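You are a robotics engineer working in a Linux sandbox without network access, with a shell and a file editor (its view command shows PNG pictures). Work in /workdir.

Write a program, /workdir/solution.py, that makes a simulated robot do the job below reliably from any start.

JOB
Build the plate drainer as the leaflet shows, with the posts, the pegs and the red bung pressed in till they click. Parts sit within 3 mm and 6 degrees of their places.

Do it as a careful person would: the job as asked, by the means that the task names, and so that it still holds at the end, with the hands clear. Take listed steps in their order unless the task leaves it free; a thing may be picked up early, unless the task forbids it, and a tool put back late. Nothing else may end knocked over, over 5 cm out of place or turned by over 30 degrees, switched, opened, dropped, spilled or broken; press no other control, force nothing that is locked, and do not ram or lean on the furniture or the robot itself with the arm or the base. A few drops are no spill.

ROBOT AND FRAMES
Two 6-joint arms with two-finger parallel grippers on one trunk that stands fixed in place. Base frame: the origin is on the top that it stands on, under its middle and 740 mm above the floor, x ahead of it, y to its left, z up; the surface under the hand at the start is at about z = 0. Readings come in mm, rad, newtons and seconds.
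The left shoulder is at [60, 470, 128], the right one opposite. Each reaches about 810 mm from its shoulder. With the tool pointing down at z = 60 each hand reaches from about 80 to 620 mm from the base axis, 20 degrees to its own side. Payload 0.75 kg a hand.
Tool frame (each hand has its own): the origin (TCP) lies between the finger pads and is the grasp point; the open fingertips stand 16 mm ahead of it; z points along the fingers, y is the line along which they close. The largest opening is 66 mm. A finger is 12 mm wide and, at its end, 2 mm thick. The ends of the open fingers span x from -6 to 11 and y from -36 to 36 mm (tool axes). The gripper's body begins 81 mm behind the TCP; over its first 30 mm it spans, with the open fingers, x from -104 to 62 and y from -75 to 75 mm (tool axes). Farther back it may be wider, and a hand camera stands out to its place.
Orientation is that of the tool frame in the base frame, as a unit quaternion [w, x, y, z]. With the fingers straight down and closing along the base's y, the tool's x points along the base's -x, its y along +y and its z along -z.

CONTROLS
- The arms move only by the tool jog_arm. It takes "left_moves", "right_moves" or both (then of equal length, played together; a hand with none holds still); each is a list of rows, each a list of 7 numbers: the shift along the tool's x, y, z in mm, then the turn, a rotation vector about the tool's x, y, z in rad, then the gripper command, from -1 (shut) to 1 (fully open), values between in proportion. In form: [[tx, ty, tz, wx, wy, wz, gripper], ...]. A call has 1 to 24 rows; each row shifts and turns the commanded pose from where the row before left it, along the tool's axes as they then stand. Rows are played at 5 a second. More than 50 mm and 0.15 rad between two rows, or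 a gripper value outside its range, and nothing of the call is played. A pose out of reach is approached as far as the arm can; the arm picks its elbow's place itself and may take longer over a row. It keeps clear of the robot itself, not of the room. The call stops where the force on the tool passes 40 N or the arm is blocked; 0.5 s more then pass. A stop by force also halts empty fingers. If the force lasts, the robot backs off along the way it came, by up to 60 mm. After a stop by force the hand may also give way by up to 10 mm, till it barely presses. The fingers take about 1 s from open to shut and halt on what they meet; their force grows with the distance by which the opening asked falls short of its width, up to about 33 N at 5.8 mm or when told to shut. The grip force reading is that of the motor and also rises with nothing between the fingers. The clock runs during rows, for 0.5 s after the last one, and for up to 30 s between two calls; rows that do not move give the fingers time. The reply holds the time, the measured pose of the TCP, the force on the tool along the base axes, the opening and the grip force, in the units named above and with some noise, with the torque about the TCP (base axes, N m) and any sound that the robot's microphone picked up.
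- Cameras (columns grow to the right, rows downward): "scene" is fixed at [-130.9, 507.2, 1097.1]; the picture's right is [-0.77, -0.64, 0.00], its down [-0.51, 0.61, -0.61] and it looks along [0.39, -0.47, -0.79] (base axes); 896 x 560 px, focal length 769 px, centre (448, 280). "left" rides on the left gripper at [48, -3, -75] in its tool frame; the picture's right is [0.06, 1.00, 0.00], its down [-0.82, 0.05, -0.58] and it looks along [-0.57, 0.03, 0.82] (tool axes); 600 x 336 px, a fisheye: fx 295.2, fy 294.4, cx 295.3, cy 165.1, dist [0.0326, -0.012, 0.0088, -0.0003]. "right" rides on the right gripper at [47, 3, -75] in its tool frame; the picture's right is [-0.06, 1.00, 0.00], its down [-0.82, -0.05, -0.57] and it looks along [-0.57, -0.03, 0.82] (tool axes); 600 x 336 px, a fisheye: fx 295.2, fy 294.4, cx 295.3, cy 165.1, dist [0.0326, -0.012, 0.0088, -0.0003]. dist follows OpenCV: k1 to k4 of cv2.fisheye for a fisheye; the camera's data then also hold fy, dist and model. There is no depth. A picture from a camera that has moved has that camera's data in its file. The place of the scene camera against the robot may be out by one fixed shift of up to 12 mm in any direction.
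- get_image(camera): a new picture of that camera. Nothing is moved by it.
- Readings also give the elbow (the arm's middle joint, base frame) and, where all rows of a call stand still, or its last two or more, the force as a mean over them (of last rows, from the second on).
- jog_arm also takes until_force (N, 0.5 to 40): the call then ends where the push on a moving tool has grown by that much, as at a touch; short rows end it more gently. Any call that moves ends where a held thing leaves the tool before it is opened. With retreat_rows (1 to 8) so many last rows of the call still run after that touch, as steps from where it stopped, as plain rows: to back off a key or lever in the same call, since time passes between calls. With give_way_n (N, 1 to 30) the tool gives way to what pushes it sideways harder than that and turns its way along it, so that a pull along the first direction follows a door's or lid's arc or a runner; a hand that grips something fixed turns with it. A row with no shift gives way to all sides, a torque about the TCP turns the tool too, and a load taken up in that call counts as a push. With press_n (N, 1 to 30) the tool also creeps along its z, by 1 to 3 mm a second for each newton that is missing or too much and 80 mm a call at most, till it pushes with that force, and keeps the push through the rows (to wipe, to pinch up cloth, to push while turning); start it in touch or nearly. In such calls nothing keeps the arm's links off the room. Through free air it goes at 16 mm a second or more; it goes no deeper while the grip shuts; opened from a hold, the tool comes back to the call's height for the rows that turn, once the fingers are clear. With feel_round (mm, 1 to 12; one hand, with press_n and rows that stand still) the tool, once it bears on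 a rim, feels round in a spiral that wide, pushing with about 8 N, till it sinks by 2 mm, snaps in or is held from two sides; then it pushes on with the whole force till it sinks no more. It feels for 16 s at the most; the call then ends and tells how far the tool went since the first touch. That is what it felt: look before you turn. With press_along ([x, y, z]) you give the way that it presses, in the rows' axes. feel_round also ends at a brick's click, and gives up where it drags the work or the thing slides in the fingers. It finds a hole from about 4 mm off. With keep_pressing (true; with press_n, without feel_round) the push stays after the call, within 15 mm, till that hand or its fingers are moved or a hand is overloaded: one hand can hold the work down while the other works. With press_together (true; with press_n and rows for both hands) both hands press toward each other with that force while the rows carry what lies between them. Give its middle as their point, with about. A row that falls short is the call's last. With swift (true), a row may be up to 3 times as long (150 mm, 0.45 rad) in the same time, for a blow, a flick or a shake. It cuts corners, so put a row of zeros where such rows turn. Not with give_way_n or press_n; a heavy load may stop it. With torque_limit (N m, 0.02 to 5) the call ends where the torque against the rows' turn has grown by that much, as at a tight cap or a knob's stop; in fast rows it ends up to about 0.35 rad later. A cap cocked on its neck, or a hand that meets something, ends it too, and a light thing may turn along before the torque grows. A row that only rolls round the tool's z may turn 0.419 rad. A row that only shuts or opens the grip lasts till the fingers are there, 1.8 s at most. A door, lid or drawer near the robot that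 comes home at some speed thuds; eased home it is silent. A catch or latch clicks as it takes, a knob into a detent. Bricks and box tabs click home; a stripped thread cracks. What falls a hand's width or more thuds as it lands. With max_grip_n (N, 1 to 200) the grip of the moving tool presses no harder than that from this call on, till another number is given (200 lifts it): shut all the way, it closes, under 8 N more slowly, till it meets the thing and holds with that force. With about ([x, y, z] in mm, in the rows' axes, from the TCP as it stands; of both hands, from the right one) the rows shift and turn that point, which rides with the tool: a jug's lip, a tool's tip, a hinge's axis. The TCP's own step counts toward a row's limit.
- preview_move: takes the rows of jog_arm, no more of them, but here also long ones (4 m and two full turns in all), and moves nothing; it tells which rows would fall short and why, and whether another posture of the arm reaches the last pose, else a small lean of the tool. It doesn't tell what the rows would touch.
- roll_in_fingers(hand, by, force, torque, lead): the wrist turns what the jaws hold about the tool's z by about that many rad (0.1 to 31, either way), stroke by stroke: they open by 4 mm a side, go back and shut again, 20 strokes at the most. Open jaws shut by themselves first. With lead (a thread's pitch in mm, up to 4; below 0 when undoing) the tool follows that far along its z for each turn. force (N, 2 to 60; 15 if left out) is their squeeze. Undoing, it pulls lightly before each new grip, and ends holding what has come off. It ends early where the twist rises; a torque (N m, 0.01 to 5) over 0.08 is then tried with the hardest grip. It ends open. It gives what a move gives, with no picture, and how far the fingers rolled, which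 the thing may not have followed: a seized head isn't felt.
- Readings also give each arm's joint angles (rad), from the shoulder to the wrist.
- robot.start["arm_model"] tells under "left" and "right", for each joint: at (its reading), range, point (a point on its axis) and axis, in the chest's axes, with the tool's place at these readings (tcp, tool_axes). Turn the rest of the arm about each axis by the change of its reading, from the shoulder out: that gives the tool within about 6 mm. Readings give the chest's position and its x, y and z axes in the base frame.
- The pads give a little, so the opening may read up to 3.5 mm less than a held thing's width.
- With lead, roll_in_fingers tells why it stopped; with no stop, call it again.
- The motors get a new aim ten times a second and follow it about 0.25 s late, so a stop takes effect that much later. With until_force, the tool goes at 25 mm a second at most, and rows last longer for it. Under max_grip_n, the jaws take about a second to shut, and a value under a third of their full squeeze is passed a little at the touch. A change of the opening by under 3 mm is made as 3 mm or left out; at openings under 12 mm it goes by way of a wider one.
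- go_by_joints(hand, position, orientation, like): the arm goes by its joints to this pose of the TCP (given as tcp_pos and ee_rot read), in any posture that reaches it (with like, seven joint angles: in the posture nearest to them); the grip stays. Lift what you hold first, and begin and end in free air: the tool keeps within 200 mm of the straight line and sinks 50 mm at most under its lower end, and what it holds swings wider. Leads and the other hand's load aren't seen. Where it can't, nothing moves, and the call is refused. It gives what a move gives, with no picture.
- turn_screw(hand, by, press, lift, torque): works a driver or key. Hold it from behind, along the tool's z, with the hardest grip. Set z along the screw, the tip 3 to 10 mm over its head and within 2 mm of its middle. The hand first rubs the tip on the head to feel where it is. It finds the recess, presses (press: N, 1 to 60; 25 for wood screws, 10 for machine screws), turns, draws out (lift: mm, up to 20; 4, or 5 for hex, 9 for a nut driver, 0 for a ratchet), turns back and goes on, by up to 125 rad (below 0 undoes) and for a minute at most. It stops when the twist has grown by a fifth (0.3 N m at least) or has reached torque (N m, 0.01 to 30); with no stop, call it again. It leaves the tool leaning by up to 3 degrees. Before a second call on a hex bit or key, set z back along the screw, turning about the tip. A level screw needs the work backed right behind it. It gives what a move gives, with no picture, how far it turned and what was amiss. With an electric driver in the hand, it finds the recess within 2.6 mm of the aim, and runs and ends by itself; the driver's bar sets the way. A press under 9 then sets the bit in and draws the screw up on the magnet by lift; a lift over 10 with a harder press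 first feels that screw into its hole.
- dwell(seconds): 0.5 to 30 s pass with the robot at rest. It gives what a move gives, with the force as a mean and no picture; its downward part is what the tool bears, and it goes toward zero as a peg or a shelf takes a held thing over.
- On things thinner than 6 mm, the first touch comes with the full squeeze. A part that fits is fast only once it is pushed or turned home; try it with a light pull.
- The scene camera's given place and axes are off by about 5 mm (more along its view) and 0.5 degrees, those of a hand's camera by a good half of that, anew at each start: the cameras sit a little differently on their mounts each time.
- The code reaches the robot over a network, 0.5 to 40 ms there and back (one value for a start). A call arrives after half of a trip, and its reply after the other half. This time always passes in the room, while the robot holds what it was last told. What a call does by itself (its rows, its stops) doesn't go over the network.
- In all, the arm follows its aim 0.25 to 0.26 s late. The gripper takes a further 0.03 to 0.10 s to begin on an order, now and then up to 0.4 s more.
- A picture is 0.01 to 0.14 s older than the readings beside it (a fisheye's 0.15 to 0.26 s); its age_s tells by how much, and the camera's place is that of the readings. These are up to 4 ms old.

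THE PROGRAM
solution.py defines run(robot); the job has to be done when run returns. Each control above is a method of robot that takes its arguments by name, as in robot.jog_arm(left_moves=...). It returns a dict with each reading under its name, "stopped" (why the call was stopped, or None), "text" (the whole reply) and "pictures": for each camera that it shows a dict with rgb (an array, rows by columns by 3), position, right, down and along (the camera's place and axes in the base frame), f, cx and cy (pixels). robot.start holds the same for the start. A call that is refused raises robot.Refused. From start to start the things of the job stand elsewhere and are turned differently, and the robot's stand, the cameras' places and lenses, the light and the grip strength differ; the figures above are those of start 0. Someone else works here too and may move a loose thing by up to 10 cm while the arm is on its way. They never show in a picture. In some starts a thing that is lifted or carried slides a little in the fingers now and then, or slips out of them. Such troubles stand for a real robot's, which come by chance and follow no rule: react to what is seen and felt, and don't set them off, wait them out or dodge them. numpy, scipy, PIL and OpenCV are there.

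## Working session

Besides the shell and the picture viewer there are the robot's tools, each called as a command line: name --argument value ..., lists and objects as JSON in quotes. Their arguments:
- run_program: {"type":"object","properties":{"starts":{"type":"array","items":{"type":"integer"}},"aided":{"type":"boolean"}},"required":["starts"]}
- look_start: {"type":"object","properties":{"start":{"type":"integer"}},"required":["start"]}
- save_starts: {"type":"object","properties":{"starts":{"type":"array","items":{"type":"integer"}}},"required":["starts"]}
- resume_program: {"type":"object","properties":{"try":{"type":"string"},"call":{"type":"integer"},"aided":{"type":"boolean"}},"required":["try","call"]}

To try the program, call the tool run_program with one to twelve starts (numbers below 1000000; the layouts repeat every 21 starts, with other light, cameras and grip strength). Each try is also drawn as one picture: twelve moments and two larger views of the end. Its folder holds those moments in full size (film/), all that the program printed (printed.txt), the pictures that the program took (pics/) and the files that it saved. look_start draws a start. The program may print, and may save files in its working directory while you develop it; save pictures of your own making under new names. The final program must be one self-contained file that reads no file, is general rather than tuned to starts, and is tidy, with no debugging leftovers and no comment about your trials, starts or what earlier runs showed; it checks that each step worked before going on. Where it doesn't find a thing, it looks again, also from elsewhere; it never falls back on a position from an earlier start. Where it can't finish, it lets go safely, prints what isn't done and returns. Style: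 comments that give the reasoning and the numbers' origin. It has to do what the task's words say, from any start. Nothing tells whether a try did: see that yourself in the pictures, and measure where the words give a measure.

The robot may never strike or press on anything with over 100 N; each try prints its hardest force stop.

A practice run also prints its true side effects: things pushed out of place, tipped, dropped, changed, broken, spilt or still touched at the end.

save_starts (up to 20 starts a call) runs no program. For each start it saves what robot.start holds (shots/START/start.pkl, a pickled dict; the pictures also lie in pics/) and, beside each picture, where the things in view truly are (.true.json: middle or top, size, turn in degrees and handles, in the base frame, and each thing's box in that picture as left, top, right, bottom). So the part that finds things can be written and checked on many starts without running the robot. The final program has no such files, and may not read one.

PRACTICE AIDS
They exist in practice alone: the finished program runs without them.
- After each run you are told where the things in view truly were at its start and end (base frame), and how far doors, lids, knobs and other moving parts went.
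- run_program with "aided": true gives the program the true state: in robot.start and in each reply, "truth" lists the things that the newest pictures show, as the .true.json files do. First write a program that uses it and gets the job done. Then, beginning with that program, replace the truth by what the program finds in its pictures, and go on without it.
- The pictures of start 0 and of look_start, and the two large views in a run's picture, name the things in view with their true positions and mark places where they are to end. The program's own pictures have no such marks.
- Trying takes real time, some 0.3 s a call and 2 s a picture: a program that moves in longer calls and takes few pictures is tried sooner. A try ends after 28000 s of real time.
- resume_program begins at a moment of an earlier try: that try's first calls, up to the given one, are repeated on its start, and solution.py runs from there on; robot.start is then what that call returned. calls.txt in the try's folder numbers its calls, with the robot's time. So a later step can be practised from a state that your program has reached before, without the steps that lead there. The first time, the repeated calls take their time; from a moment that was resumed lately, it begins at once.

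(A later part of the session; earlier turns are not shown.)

```bash
cd /workdir; awk '/grasp\[7\]/{f=1} f' runs/027_start121/trace.txt | grep -v 'base n=' | cut -c1-130 | awk '/^    [0-9]/{l[++n]=$0;next} {for(i=(n>3?n-2:1);i<=n;i++)print l[i];n=0;print}' | head -120
```

```text
> pick right caddy grasp[7]  #190 t=264.4 cpu=49
> reach_for right caddy grasp[7]  #191 t=270.4 cpu=50
   [193] r caddy n=152 s=0.84 [ 0.3 -0.9 -0.3] [-0.2  0.  -0.1] 
< reach_for [ 0.42  0.04  0.53  0.    0.   -0.  ]
> install caddy #202 t=283.8 cpu=50
> fit caddy caddy  #202 t=283.8 cpu=50
> watch caddy  #203 t=285.9 cpu=50
< watch [ 1.31  0.65  1.17 -0.47  0.51  0.55]
   [205] l caddy n=154 s=0.73 [ 2.3  0.8 -0.1] [ 0.4 -0.8 -0.2] 
   [206] r caddy n=135 s=0.77 [1.1 0.1 0.6] [ 0.  -0.7 -0.3] 
   [209] l caddy n=179 s=0.69 [0.3 0.1 0. ] [-0.   0.3  0.2] 
   [210] r caddy n=134 s=0.75 [ 0.1 -0.2  0.5] [-0.2 -0.   0.1] 
> lower caddy  caddy -1.5 #211 t=293.7 cpu=52
    216 [ 0.7 -1.   1.6  0.4 -0.7  1.8] F [ 2.4 -0.6  2.5] gap 1.9 lag [ 2  3  4 -2 -4 -4] 
    217 [ 0.1 -0.6  0.9  0.1 -0.5  1. ] F [5.  1.8 7.7] gap 1.9 lag [ 1  3  3 -2 -1 -2] 
    218 [0.1 1.  0.7 0.1 1.  0.3] F [2.5 0.6 9.3] gap 1.9 lag [ 1 11  6  1 -2 -2] 
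> press right 12 2.5 #219 t=302.1 cpu=52
    219 [ 0.5  0.1 -0.3  0.1 -0.2  0. ] F [ 3.   0.6 13.9] gap 1.9 lag [ 1 13  8  1  2 -1] 
    220 [ 0.2  0.1 -0.1  0.1 -0.1 -0. ] F [-2.2 -1.3  0.5] gap 1.9 lag [ 2  0 -3  2  2 -1] 
< lower [ 0.12 -0.55 14.54]
   [223] l caddy n=154 s=0.76 [ 0.8 -1.7 -1. ] [-1.7 -0.3  0.1] 
   [224] r caddy n=134 s=0.76 [ 0.1 -2.6 -0.2] [-2.  -0.1  0.1] 
> lower caddy  caddy -1.5 #225 t=306.5 cpu=53
    229 [-0.2 -0.2  1.3 -0.  -0.3  1.2] F [-5.8 -2.8 -1. ] gap 1.9 lag [-3  6 -3  3 -6  1] 
    230 [-0.2  0.2 -0.2 -0.1  0.2 -0.3] F [1.9 1.3 4.7] gap 1.9 lag [-2  9  5  2 -2  1] 
    231 [-0.3  0.7 -0.8 -0.2  0.6 -0.9] F [ 0.  -0.2  7.5] gap 2.2 lag [-1 12  7  1 -4  3] 
> press right 12 2.5 #232 t=313.8 cpu=53
    234 [-0.1 -2.3 -3.2 -0.2  0.3 -0.4] F [ 0.  -2.2  6.1] gap 2.4 lag [13  1 -2  0 -4  2] 
    235 [-0.1 -0.3 -2.   0.1  0.1 -0.1] F [-2.2 -3.4  5. ] gap 2.2 lag [12 -1 -3 -2 -7  3] 
    236 [ 0.9  0.7 -5.   0.7  0.9 -5. ] F [-3.1 -3.9 14.4] gap 2.4 lag [  6  14  11  -2 -12   3] 
> press right 12 2.5 #237 t=319.3 cpu=53
    237 [ 0.1  0.9  1.   0.2 -0.2  0.1] F [-3.6 -3.4 10.6] gap 2.4 lag [ 2 -1 -5 -2 -4  3] 
    238 [ 0.1  2.4  2.   0.4 -0.5  0. ] F [-4.2 -2.6  3.9] gap 2.4 lag [ -2  -7 -13  -3   1  -1] 
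< lower [0.01 0.37 9.  ]
> press right 12 8.301263413921511 #239 t=321.6 cpu=53
    239 [ 0.1  0.2  0.   0.1 -0.1  0.1] F [-6.9 -3.2  6.4] gap 2.2 lag [-3  0 -7 -4  3  1] 
    240 [ 0.1  0.2  0.   0.1 -0.1  0.1] F [-2.4 -0.8 11.1] gap 2.2 lag [-3  8  0 -5  4  1] 
    241 [ 0.2  0.3  0.   0.1 -0.1  0.1] F [-7.1 -3.   2.6] gap 2.2 lag [-3 -2 -9 -5  4  2] 
> shows_in caddy caddy 4  #242 t=325.0 cpu=53
   [242] l caddy n=179 s=0.67 [-3.3 -0.9  1.8] [-0.6  2.9  0.1] 
   [243] r caddy n=134 s=0.71 [-3.6 -0.9  1.6] [-0.7  2.8  0.1] 
< shows_in False
   [246] l caddy n=173 s=0.68 [ 3.4  0.1 -1.1] [-0.2 -2.3  0.1] 
   [247] r caddy n=134 s=0.78 [ 3.2 -0.2 -0.7] [-0.1 -2.4 -0. ] 
> lower caddy  caddy -1.5 #248 t=328.0 cpu=55
    253 [-0.6  0.4  1.5 -0.6  0.5  1.5] F [1.  0.6 2.2] gap 1.9 lag [-2  6  6  1  0  1] 
    254 [0.1 0.3 0.5 0.  0.4 0.5] F [0.3 0.9 4.5] gap 1.9 lag [ 0  9  7 -2 -4  2] 
    255 [ 0.6  0.9 -0.   0.7  0.8 -0.4] F [-0.3  0.3  6.9] gap 2.2 lag [ 2 12  7  1 -6  2] 
> press right 12 2.5 #256 t=336.3 cpu=55
    256 [ 0.1 -1.7 -2.3  0.   0.2 -0.2] F [ 0.1 -1.6 11.4] gap 2.4 lag [ 8 14  7 -3  3  6] 
    257 [ 0.2 -1.6 -2.3  0.1  0.1 -0.2] F [-3.2 -3.4  4.8] gap 2.4 lag [11  4 -2 -3  2  8] 
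    258 [ 1.1  1.9 -4.6  0.9  2.1 -4.6] F [-2.1 -3.  14.2] gap 2.6 lag [10 16  8 -2 -6  8] 
> press right 12 2.5 #259 t=339.5 cpu=55
    259 [ 0.1  0.7  0.3  0.  -0.  -0.1] F [-6.6 -6.   7.4] gap 2.6 lag [ 3 -5 -4  1 -6  1] 
    260 [ 0.1  1.8  1.3  0.1 -0.2 -0.1] F [-5.7 -4.4  6.1] gap 2.4 lag [-1 -8 -7  1 -5 -3] 
    261 [ 0.1  2.9  1.9  0.3 -0.3 -0. ] F [-4.9 -3.   3.8] gap 2.4 lag [ -5 -11  -9   0  -2  -6] 
< lower [2.14 1.04 9.39]
> press right 12 8.686953840280747 #262 t=342.9 cpu=55
    263 [ 0.1 -0.3 -0.2  0.  -0.  -0. ] F [1.3 0.4 8.1] gap 2.4 lag [-5  4  3 -1  2 -6] 
    264 [ 0.2 -1.1 -1.1 -0.1  0.1 -0.1] F [-2.6 -2.2 11.2] gap 2.4 lag [-2  8  7 -2  2 -4] 
    265 [ 0.1 -1.  -1.1 -0.1  0.1  0.1] F [ 0.7 -0.3  5.7] gap 2.4 lag [ 0 -2 -2 -1  0 -1] 
> shows_in caddy caddy 4  #266 t=347.4 cpu=55
   [266] l caddy n=140 s=0.69 [-4.7 -0.   1.5] [-0.1  4.1  0.2] 
   [267] r caddy n=136 s=0.69 [-5.7 -0.6  2. ] [-0.5  4.5  0.2] 
< shows_in False
> watch caddy  #269 t=349.4 cpu=56
< watch [ 1.47  0.84  0.82 -0.8   0.92  1.08]
   [271] l caddy n=159 s=0.74 [ 6.8  1.6 -2.6] [ 0.4 -4.3  0.2] 
   [272] r caddy n=134 s=0.76 [ 5.9 -0.  -1.5] [ 0.  -4.4 -0.2] 
> lower caddy  caddy -1.5 #273 t=351.8 cpu=57
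    277 [ 0.1  0.2  1.  -0.   0.3  1.1] F [1.4 1.6 4.1] gap 1.9 lag [-1  8  4  0  0 -1] 
    278 [-0.2  0.7 -0.4 -0.3  0.8 -0.4] F [0.5 0.1 5.7] gap 1.9 lag [ 3 10  3 -3  2 -2] 
    279 [-0.8  1.7 -1.  -0.6  1.5 -1.2] F [ 0.1 -0.3  7.8] gap 2.2 lag [ 4 11  7 -3  0  3] 
> press right 12 2.5 #280 t=359.2 cpu=57
    283 [ 0.4 -0.7 -2.3 -0.   0.  -0. ] F [ 0.5 -1.8  6.6] gap 2.4 lag [ 9 -2 -1  5 -3 -1] 
    284 [ 0.5 -0.2 -1.5  0.2 -0.  -0.1] F [-1.7 -2.8  3.7] gap 2.4 lag [10 -5 -4  2 -3  0] 
    285 [ 1.9  2.2 -4.9  1.6  2.4 -5.3] F [-2.7 -2.7 14.2] gap 2.6 lag [ 7 15  7  1 -5  3] 
> press right 12 2.5 #286 t=365.9 cpu=57
    286 [-0.1  0.3  0.  -0.  -0.   0. ] F [-4.  -3.5  6.3] gap 2.6 lag [ 3 -4 -5  0 -5  1] 
    287 [ 0.1  1.2  0.9  0.2 -0.2  0.2] F [-2.6 -2.6  5. ] gap 2.4 lag [ 1 -6 -8 -1 -3  4] 
< lower [-0.77  2.15  8.88]
> press right 12 8.17929419776624 #288 t=368.1 cpu=57
    289 [-0.   0.4  0.   0.1  0.  -0.1] F [-1.7 -1.6 10.4] gap 2.4 lag [ 2  7  3 -5 -1  3] 
    290 [-0.3 -0.4 -0.8 -0.1  0.  -0.1] F [-0.5 -1.7 11.8] gap 2.6 lag [ 1 10  3 -2  2  1] 
    291 [ 0.1  0.5 -0.3  0.2  0.1 -0. ] F [-5.  -3.6  3.8] gap 2.4 lag [ 2 -2 -4 -6 -1  4] 
> shows_in caddy caddy 4  #292 t=372.6 cpu=57
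   [292] l caddy n=152 s=0.68 [-4.3  0.1  1.8] [-0.1  4.1  0.2] 
   [293] r caddy n=136 s=0.70 [-5.1 -0.6  2.1] [-0.6  3.9 -0.1] 
< shows_in False
   [296] l caddy n=157 s=0.76 [ 6.5  1.3 -2.1] [ 0.5 -4.2  0.3] 
   [297] r caddy n=134 s=0.77 [ 5.6 -0.1 -1.1] [-0.  -4.2 -0. ] 
> lower caddy  caddy -1.5 #298 t=375.6 cpu=59
    301 [-0.5  0.4  4.1 -0.4  0.3  4. ] F [-0.3  0.7  2.3] gap 1.9 lag [-3  4  7  3 -2 -3] 
    302 [-0.4 -0.2  0.7 -0.1 -0.4  0.7] F [-0.9 -0.5  3.6] gap 1.9 lag [-3  6  5  2 -2  1] 
    303 [ 0.1 -0.2  0.2  0.  -0.1  0.7] F [-4.  -1.5  6.5] gap 1.9 lag [ 2  8  9 -4 -9  6] 
> press right 12 2.5 #304 t=382.0 cpu=59
    304 [ 0.4  0.  -0.3  0.1 -0.2 -0. ] F [ 0.5  0.2 16.6] gap 1.9 lag [ 0 15 11 -3  0  4] 
    305 [ 0.7 -0.1 -0.1  0.1 -0.2 -0.4] F [-3.3 -1.7  2.7] gap 1.9 lag [ 1 -1 -3 -2  1 -2] 
< lower [-0.22 -0.27 14.46]
   [308] l caddy n=150 s=0.80 [ 0.7  0.4 -0.8] [-0.1 -0.   0.4] 
   [309] r caddy n=134 s=0.77 [ 0.1 -0.7  0.5] [-0.5 -0.1  0.1] 
> lower caddy  caddy -1.5 #310 t=386.4 cpu=59
    313 [-0.3  0.   5.1 -0.3  0.   5.1] F [ 0.9 -0.8  3.1] gap 1.9 lag [ 1  7  7  2 -4 -3] 
    314 [-0.2 -0.8  0.4  0.2 -1.2  0.5] F [-0.5  0.6  3.3] gap 1.9 lag [-3  6  5  2 -4  2] 
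    315 [-0.9  0.1  0.2 -0.6 -0.2  0.3] F [-2.2 -1.2  8.5] gap 1.9 lag [-3  8  9  1 -6  6] 
> press right 12 2.5 #316 t=392.9 cpu=60
    316 [ 0.6 -0.1 -0.1  0.1 -0.2 -0.1] F [-0.2  0.4 11.9] gap 1.9 lag [-1 13 11  1  0  3] 
    317 [ 0.9 -0.4 -0.1  0.2 -0.1 -0.4] F [0.2 0.6 3.4] gap 1.9 lag [ 2  2  1 -1  1  1] 
< lower [-0.01 -0.97 14.25]
> watch caddy  #319 t=396.3 cpu=60
< watch [ 1.12  0.9   0.77  0.35  0.64 -0.48]
   [321] l caddy n=102 s=0.60 [-0.8 -1.5  0.2] [-1.2  0.2 -0. ] 
   [322] r caddy n=134 s=0.75 [ 0.1 -1.5  0.1] [-1.1 -0.1  0. ] 
> lower caddy  caddy -1.5 #323 t=399.7 cpu=60
    331 [-0.4  0.5 -7.1 -0.2  0.3 -7.3] F [0.6 0.7 3.7] gap 1.9 lag [-2 12  5  2 -2  4] 
    332 [ -0.3   0.4 -13.2  -0.3   0.4 -13.2] F [-1.1 -0.4  5.6] gap 1.9 lag [ -2   7  12   2 -10   1] 
    333 [ -0.4   0.7 -13.3  -0.5   0.8 -13.4] F [ 2.9  3.  11.5] gap 1.9 lag [-2  9 11  2 -9  0] 
< lower [-0.45  0.76  0.64]
> press right 12 -0.062053848498504705 #334 t=410.8 cpu=61
    334 [ 0.1  0.1  0.1  0.1 -0.   0.1] F [-0.4  0.4  2.6] gap 1.9 lag [ 0 -3 -1 -1 -5  4] 
```

```bash
cd /workdir && ls && cat build.sh && wc -l src/* && ls runs
```

```text
__pycache__
an1.py
an10.py
an11.py
an12.py
an2.py
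an3.py
an4.py
an5.py
an6.py
an7.py
an8.py
an9.py
b0.pkl
b1.pkl
b2.pkl
build.sh
drop.py
ds.py
dv.py
e.py
e1.py
e2.py
e3.py
ed.py
fake.py
fr.pkl
geo.py
hs.py
hz.py
jl.py
k0.pkl
kin0.py
lay.py
lg.py
lib0.py
lw.py
m1.py
m2.py
m3.py
m4.py
m5.py
mdl.py
mont.py
none.py
old
ov.py
pics
plan.py
plan2.py
plan3.py
pm.py
prep.py
prof.py
rec.py
rp.py
rq.py
runs
shots
skip.py
solution.py
src
st.py
start0
t1.py
t10.py
t11.py
t12.py
t13.py
t2.py
t20.py
t21.py
t22.py
t23.py
t24.py
t25.py
t26.py
t27.py
t28.py
t29.py
t3.py
t30.py
t31.py
t32.py
t33.py
t34.py
t35.py
t36.py
t37.py
t38.py
t39.py
t4.py
t40.py
t41.py
t42.py
t5.py
t6.py
t7.py
t8.py
t9.py
tr.py
v
views.pkl
x0.py
x1.py
x2.py
x3.py
x3b.py
xt.py
#!/bin/bash
# usage: build.sh [experiment file]; without it the final program is built
cd /workdir
if [ -n "$1" ]; then cat src/*.py rec.py "$@" > solution.py; else cat src/*.py > solution.py; fi
python3 -m py_compile solution.py
    29 src/00_head.py
   101 src/10_geometry.py
   195 src/20_shape.py
   218 src/30_photo.py
   105 src/32_match.py
    40 src/35_hand.py
   282 src/40_parts.py
   341 src/55_arm.py
   116 src/60_chart.py
   140 src/70_space.py
   113 src/75_bench.py
   289 src/77_survey.py
   372 src/80_handling.py
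   209 src/85_passing.py
    98 src/90_job.py
  2648 total
002_start1
003_start0
004_start0
005_start0
006_start0
006_start1
007_start0
007_start1
007_start14
008_start0
008_start1
008_start2
008_start3
008_start4
008_start5
009_start0
009_start1
009_start2
009_start3
009_start4
009_start5
010_start0
010_start14
010_start21
010_start35
010_start42
010_start56
011_start0
011_start14
011_start21
011_start22
011_start35
011_start43
012_start22
012_start25
012_start27
012_start30
012_start31
012_start32
012_start35
012_start36
012_start37
012_start39
013_start63
013_start64
013_start65
013_start66
013_start67
013_start68
013_start69
013_start70
014_start69
015_start72
015_start73
015_start74
015_start75
015_start76
015_start77
015_start78
015_start79
015_start80
015_start81
015_start82
015_start83
016_start0
017_start76
017_start79
017_start80
017_start82
017_start83
017_start84
017_start85
017_start86
018_start84
018_start87
018_start88
018_start89
018_start90
018_start91
019_start1
019_start10
019_start3
019_start4
019_start6
019_start8
021_start11
021_start12
021_start13
021_start2
021_start5
021_start7
022_start12
022_start16
022_start3
022_start4
023_start92
023_start93
023_start94
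023_start95
023_start96
023_start97
023_start98
023_start99
024_start8
024_start9
025_start100
025_start101
025_start102
025_start103
025_start104
025_start105
025_start106
025_start107
025_start108
025_start109
025_start110
025_start111
026_start104
026_start112
026_start113
026_start114
026_start115
026_start116
026_start117
026_start118
026_start119
026_start120
026_start121
026_start122
027_start112
027_start120
027_start121
027_start122
```

```bash
cd /workdir && cat src/00_head.py src/10_geometry.py src/20_shape.py
```

```text
"""Builds the plate drainer as its leaflet shows: the bung, six hoops, two pegs, the caddy and its
divider, four posts, then the long rails and the short ones.

The arms' readings are millimetres and degrees off, while most parts have to meet their seats
within about one millimetre. So the program goes by the hand cameras:

- Every thing has a shape made of edges. Matching a shape to a picture gives its pose.
- A chart (a Kalman filter) joins all such measurements, and so learns both where the things are
  and how each arm's readings err.
- One hand holds a part over its seat while the other hand's camera watches. The part is lowered
  in small steps, lifted and aimed anew if it meets a rim, and pressed home.
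- A part counts as fitted when it has clicked, or shows in its place once it is let go of.
  Whatever is not where it was seen, or has slipped from the fingers, is looked for anew.
"""

import copy
from contextlib import suppress
from functools import cache, cached_property, partial
from itertools import chain, islice, product

import cv2
import numpy as np
from scipy.linalg import block_diag
from scipy.ndimage import gaussian_filter
from scipy.spatial.distance import cdist
from scipy.spatial.transform import Rotation

cv2.setNumThreads(1)        # the pictures are small: more threads only add overhead

# ---------------------------------------------------------------------------------------------
# Geometry. Lengths are in mm, angles in rad; a pose is a 4 x 4 matrix.
# ---------------------------------------------------------------------------------------------

X, Y, Z = np.eye(3)
IDENTITY = np.eye(4)
DEG = np.pi / 180


def unit(v):
    v = np.asarray(v, float)
    return v / np.maximum(np.linalg.norm(v, axis=-1, keepdims=True), 1e-12)


def dots(a, b):
    return np.einsum("...i,...i->...", a, b)


def cross(a, b):
    """As np.cross, which is slow on small arrays."""
    return a[..., [1, 2, 0]] * b[..., [2, 0, 1]] - a[..., [2, 0, 1]] * b[..., [1, 2, 0]]


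def rotation(vector):
    return cv2.Rodrigues(np.array(vector, float))[0]


def rotation_vector(matrix):
    return Rotation.from_matrix(matrix).as_rotvec()


def pose(position=(0, 0, 0), axes=np.eye(3)):
    result = IDENTITY.copy()
    result[:3, :3], result[:3, 3] = axes, position
    return result


def shift(x=0.0, y=0.0, z=0.0):
    return pose((x, y, z))


def spin(axis, angle):
    return pose(axes=rotation(np.asarray(axis) * angle))


def nudge(six):
    """The pose given by a shift and a rotation vector."""
    return pose(six[:3], rotation(six[3:]))


def six_of(t):
    return np.r_[t[:3, 3], rotation_vector(t[:3, :3])]


def inverse(t):
    return pose(-t[:3, :3].T @ t[:3, 3], t[:3, :3].T)


def moved(t, points):
    return np.asarray(points, float) @ t[:3, :3].T + t[:3, 3]


def moved_balls(t, balls):
    return np.concatenate([moved(t, balls[:, :3]), balls[:, 3:]], 1)


def carry(t):
    """The matrix that restates a small nudge made in frame t in the frame that t is given in."""
    result = np.zeros((6, 6))
    result[:3, :3] = result[3:, 3:] = t[:3, :3]
    result[:3, 3:] = np.cross(t[:3, 3], t[:3, :3].T).T
    return result


def heading(t):
    return np.arctan2(t[1, 0], t[0, 0])


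def on_table(x, y, yaw, z=0.0):
    return shift(x, y, z) @ spin(Z, yaw)


def pointing(yaw=0.0, pitch=0.0, roll=0.0):
    """Tool axes, from degrees. At zero the fingers point down and the camera looks ahead (+x). Pitch
    swings the fingers ahead, roll then to the left (so the pads stay along x), and yaw turns it all."""
    return rotation(Z * yaw * DEG) @ rotation(X * roll * DEG) @ rotation(-Y * pitch * DEG) @ np.diag([-1.0, 1, -1])


def tilt(t):
    return np.arccos(np.clip(t[2, 2], -1, 1))


def wrap(angle, period=2 * np.pi):
    return (angle + period / 2) % period - period / 2


def spread(mm, degrees):
    """A covariance of a pose from standard deviations (one number or three for each kind)."""
    return np.diag(np.r_[np.ones(3) * mm, np.ones(3) * degrees * DEG] ** 2)


# ---------------------------------------------------------------------------------------------
# Shapes: the edges of a thing that a camera can follow, and the solids that hide other edges.
# ---------------------------------------------------------------------------------------------

# A cue weighs red, green and blue so that the thing comes out higher than what lies behind it.
ANY, BRIGHT, DARK, BLUISH, REDDISH, GREENISH, TEALISH, YELLOWISH = range(8)
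CUES = unit([(0, 0, 0), (1, 1, 1), (-1, -1, -1), (-1, 0, 1), (2, -1.5, -0.5), (-1.4, 2, -0.6), (-2, 1, 1),
             (0.7, 1.3, -2)])


class Shape:
    """Sample points on the edges of a rigid thing, in its own frame.

    A sharp edge has a tangent and the normals of its two faces. The outline of a round bar is
    kept as a point on the axis with a signed radius, since it moves with the viewpoint.
    """

    def __init__(self):
        self.samples = np.zeros((0, 14))    # point, tangent, two normals, radius, cue
        self.bars = np.zeros((0, 7))        # solid cylinders: two ends, radius
        self.boxes = np.zeros((0, 6))       # solid boxes: lowest and highest corner

    def add(self, points, tangent, face_a, face_b, radius, cue):
        rows = np.zeros((len(points), 14))
        rows[:, :3], rows[:, 3:6] = points, unit(tangent)
        rows[:, 6:9], rows[:, 9:12] = unit(face_a), unit(face_b)
        rows[:, 12], rows[:, 13] = radius, cue
        self.samples = np.vstack([self.samples, rows])

    @staticmethod
    def between(a, b, step):
        a, b = np.asarray(a, float), np.asarray(b, float)
        count = max(1, int(round(np.linalg.norm(b - a) / step)))
        return a + np.outer((np.arange(count) + 0.5) / count, b - a), b - a

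    def line(self, a, b, face_a, face_b, cue, step=5.0):
        self.add(*self.between(a, b, step), face_a, face_b, 0, cue)

    def outline(self, a, b, radius, cue, step=4.0):
        for sign in (1, -1):
            self.add(*self.between(a, b, step), Z, Z, sign * radius, cue)

    def ring(self, centre, radius, face_a, face_b, cue, count=16, keep=None):
        """A level circle; the faces' normals are given as (outward, upward)."""
        angles = (np.arange(count) + 0.5) * 2 * np.pi / count
        out = np.c_[np.cos(angles), np.sin(angles), np.zeros(count)]
        if keep is not None:
            out = out[keep(out)]
        self.add(np.asarray(centre) + radius * out, np.cross(Z, out), face_a[0] * out + face_a[1] * Z,
                 face_b[0] * out + face_b[1] * Z, 0, cue)

    def frame(self, half_x, half_y, z, face, sign, cue, centre=(0, 0), step=5.0):
        """A level rectangle between a face with normal `face` and walls that look out or in."""
        middle = np.r_[centre, z]
        for out, along, far, long in ((X, Y, half_x, half_y), (Y, X, half_y, half_x)):
            for side in (1, -1):
                at = middle + side * far * out
                self.line(at - (long - 1) * along, at + (long - 1) * along, face, sign * side * out, cue, step)

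    def upright_edges(self, half_x, half_y, low, high, cue, centre=(0, 0)):
        for a in (1, -1):
            for b in (1, -1):
                foot = np.r_[centre, 0] + (a * half_x, b * half_y, 0)
                self.line(foot + low * Z, foot + high * Z, a * X, b * Y, cue)

    def box(self, half_x, half_y, low, high, cue, centre=(0, 0), step=5.0):
        self.frame(half_x, half_y, high, Z, 1, cue, centre, step)
        self.frame(half_x, half_y, low, -Z, 1, cue, centre, step)
        self.upright_edges(half_x, half_y, low + 1, high - 1, cue, centre)
        self.solid_box(np.r_[centre, low] - (half_x, half_y, 0), np.r_[centre, high] + (half_x, half_y, 0))

    def drum(self, radius, low, high, cue, ends=(1, 1), step=4.0):
        """An upright cylinder; `ends` tells whether its lower and upper rims are free edges."""
        self.outline((low + 0.5) * Z, (high - 0.5) * Z, radius, cue, step)
        for z, way, free in ((low, -1, ends[0]), (high, 1, ends[1])):
            if free:
                self.ring(z * Z, radius, (0, way), (1, 0), cue, 20 if radius > 5 else 12)
        self.solid_bar(low * Z, high * Z, radius)

    def solid_bar(self, a, b, radius):
        self.bars = np.vstack([self.bars, np.r_[a, b, radius]])

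    def solid_box(self, low, high):
        self.boxes = np.vstack([self.boxes, np.r_[low, high]])

    def solid_walls(self, half_x, half_y, thick, top, centre=(0, 0)):
        x, y = centre
        for side in (1, -1):
            xs = sorted((x + side * half_x, x + side * (half_x - thick)))
            ys = sorted((y + side * half_y, y + side * (half_y - thick)))
            self.solid_box((xs[0], y - half_y, 0), (xs[1], y + half_y, top))
            self.solid_box((x - half_x, ys[0], 0), (x + half_x, ys[1], top))

    def plus(self, other, place):
        """This shape with another one added, which may be turned by right angles only."""
        samples, bars, result = other.samples.copy(), other.bars.copy(), Shape()
        samples[:, :3] = moved(place, samples[:, :3])
        for i in (3, 6, 9):
            samples[:, i:i + 3] = samples[:, i:i + 3] @ place[:3, :3].T
        bars[:, :3], bars[:, 3:6] = moved(place, bars[:, :3]), moved(place, bars[:, 3:6])
        corners = np.sort(moved(place, other.boxes.reshape(-1, 2, 3)), axis=1)
        result.samples, result.bars = np.vstack([self.samples, samples]), np.vstack([self.bars, bars])
        result.boxes = np.vstack([self.boxes, corners.reshape(-1, 6)])
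        return result

    @cached_property
    def bounds(self):
        """The lowest and the highest corner of a box round the solids."""
        ends, radii = self.bars[:, :6].reshape(-1, 3), np.repeat(self.bars[:, 6:], 2, 0) * (1, 1, 0)
        corners = np.vstack([self.boxes.reshape(-1, 3), ends - radii, ends + radii])
        return np.array([corners.min(0), corners.max(0)])

    @cached_property
    def middle(self):
        return self.bounds.mean(0)

    @cached_property
    def radius(self):
        return np.linalg.norm(self.bounds[1] - self.middle)

    @cached_property
    def balls(self):
        """Balls (x, y, z, radius) along the edges, about 8 mm apart, to stand for a carried thing."""
        balls = np.c_[self.samples[:, :3], abs(self.samples[:, 12]) + 1e-3]
        balls = balls[np.argsort(-balls[:, 3])]
        return balls[np.unique(np.round(balls[:, :3] / 8), axis=0, return_index=True)[1]]

    def resting(self, turn):
        """The pose in which the turned shape lies on the table, with its middle over the origin."""
        steep = self.samples[:, 3:6] @ turn[2, :3]
        lowest = self.samples[:, :3] @ turn[2, :3] - abs(self.samples[:, 12]) * np.sqrt(np.maximum(1 - steep ** 2, 0))
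        return shift(*-moved(turn, self.middle)[:2], -lowest.min()) @ turn

    def gap(self, balls, enough):
        """The least distance from some balls to the solids; anything over `enough` is as good."""
        outside = np.maximum(np.maximum(self.bounds[0] - balls[:, :3], balls[:, :3] - self.bounds[1]), 0)
        balls = balls[np.sqrt(dots(outside, outside)) - balls[:, 3] < enough]
        if not len(balls):
            return enough
        centres = balls[:, None, :3]
        outside = np.maximum(np.maximum(self.boxes[:, :3] - centres, centres - self.boxes[:, 3:]), 0)
        axis, off = self.bars[:, 3:6] - self.bars[:, :3], centres - (self.bars[:, 3:6] + self.bars[:, :3]) / 2
        along = dots(off, unit(axis))
        beside = np.sqrt(np.maximum(dots(off, off) - along ** 2, 0)) - self.bars[:, 6]
        beyond = abs(along) - np.linalg.norm(axis, axis=1) / 2
        gaps = np.hstack([np.sqrt(dots(outside, outside)), np.hypot(np.maximum(beside, 0), np.maximum(beyond, 0))])
        return min(enough, (gaps - balls[:, 3:]).min())

    def facing(self, eye):
        """The edges turned to an eye: points, tangents, a way to the side the cue favours, and cues."""
        point, tangent, face_a, face_b = (self.samples[:, i:i + 3].copy() for i in (0, 3, 6, 9))
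        radius, cue = self.samples[:, 12], self.samples[:, 13].astype(int)
        sight = unit(eye - point)
        to_a, to_b = dots(face_a, sight), dots(face_b, sight)
        side = -(face_a + face_b)
        keep = np.maximum(to_a, to_b) > 0.12
        # Where both faces show, the one that looks upward is the brighter: the light is overhead.
        crease = np.minimum(to_a, to_b) > 0.05
        rise = face_a[:, 2] - face_b[:, 2]
        side[crease] = (np.sign(rise + 1e-6)[:, None] * (face_a - face_b))[crease]
        round_ = radius != 0
        cue = np.where(crease & ~round_, np.where(abs(rise) > 0.4, BRIGHT, ANY), cue)
        across = np.cross(tangent, sight)
        out = unit(across) * np.sign(radius)[:, None]
        point += out * abs(radius)[:, None]
        side[round_] = -out[round_]
        keep = np.where(round_, True, keep) & (np.linalg.norm(across, axis=1) > 0.07)
        return point[keep], tangent[keep], side[keep], cue[keep]

    def hides(self, eye, points, grow, slack):
        """Which points lie more than `slack` behind one of the solids, grown by `grow`."""
        length = np.linalg.norm(points - eye, axis=1)[:, None]
        ray = (points - eye) / length
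        hidden = np.zeros(len(points), bool)
        with np.errstate(divide="ignore", invalid="ignore"):
            if len(self.boxes):
                a = (self.boxes[:, :3] - grow - eye) / ray[:, None]
                b = (self.boxes[:, 3:] + grow - eye) / ray[:, None]
                enter, leave = np.minimum(a, b).max(2), np.maximum(a, b).min(2)
                hidden |= ((enter < leave) & (leave > 0) & (enter < length - slack)).any(1)
            if len(self.bars):
                axis = self.bars[:, 3:6] - self.bars[:, :3]
                long = np.linalg.norm(axis, axis=1)
                axis, start = axis / long[:, None], eye - self.bars[:, :3]
                climb, height = ray @ axis.T, dots(start, axis)
                square, mixed = 1 - climb ** 2, ray @ start.T - climb * height
                rest = dots(start, start) - height ** 2 - (self.bars[:, 6] + grow) ** 2
                root = np.sqrt(mixed ** 2 - square * rest)
                a, b = (-grow - height) / climb, (long + grow - height) / climb
                enter = np.maximum((-mixed - root) / square, np.minimum(a, b))
                leave = np.minimum((-mixed + root) / square, np.maximum(a, b))
                hidden |= ((enter < leave) & (leave > 0) & (enter < length - slack)).any(1)
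        return hidden
```

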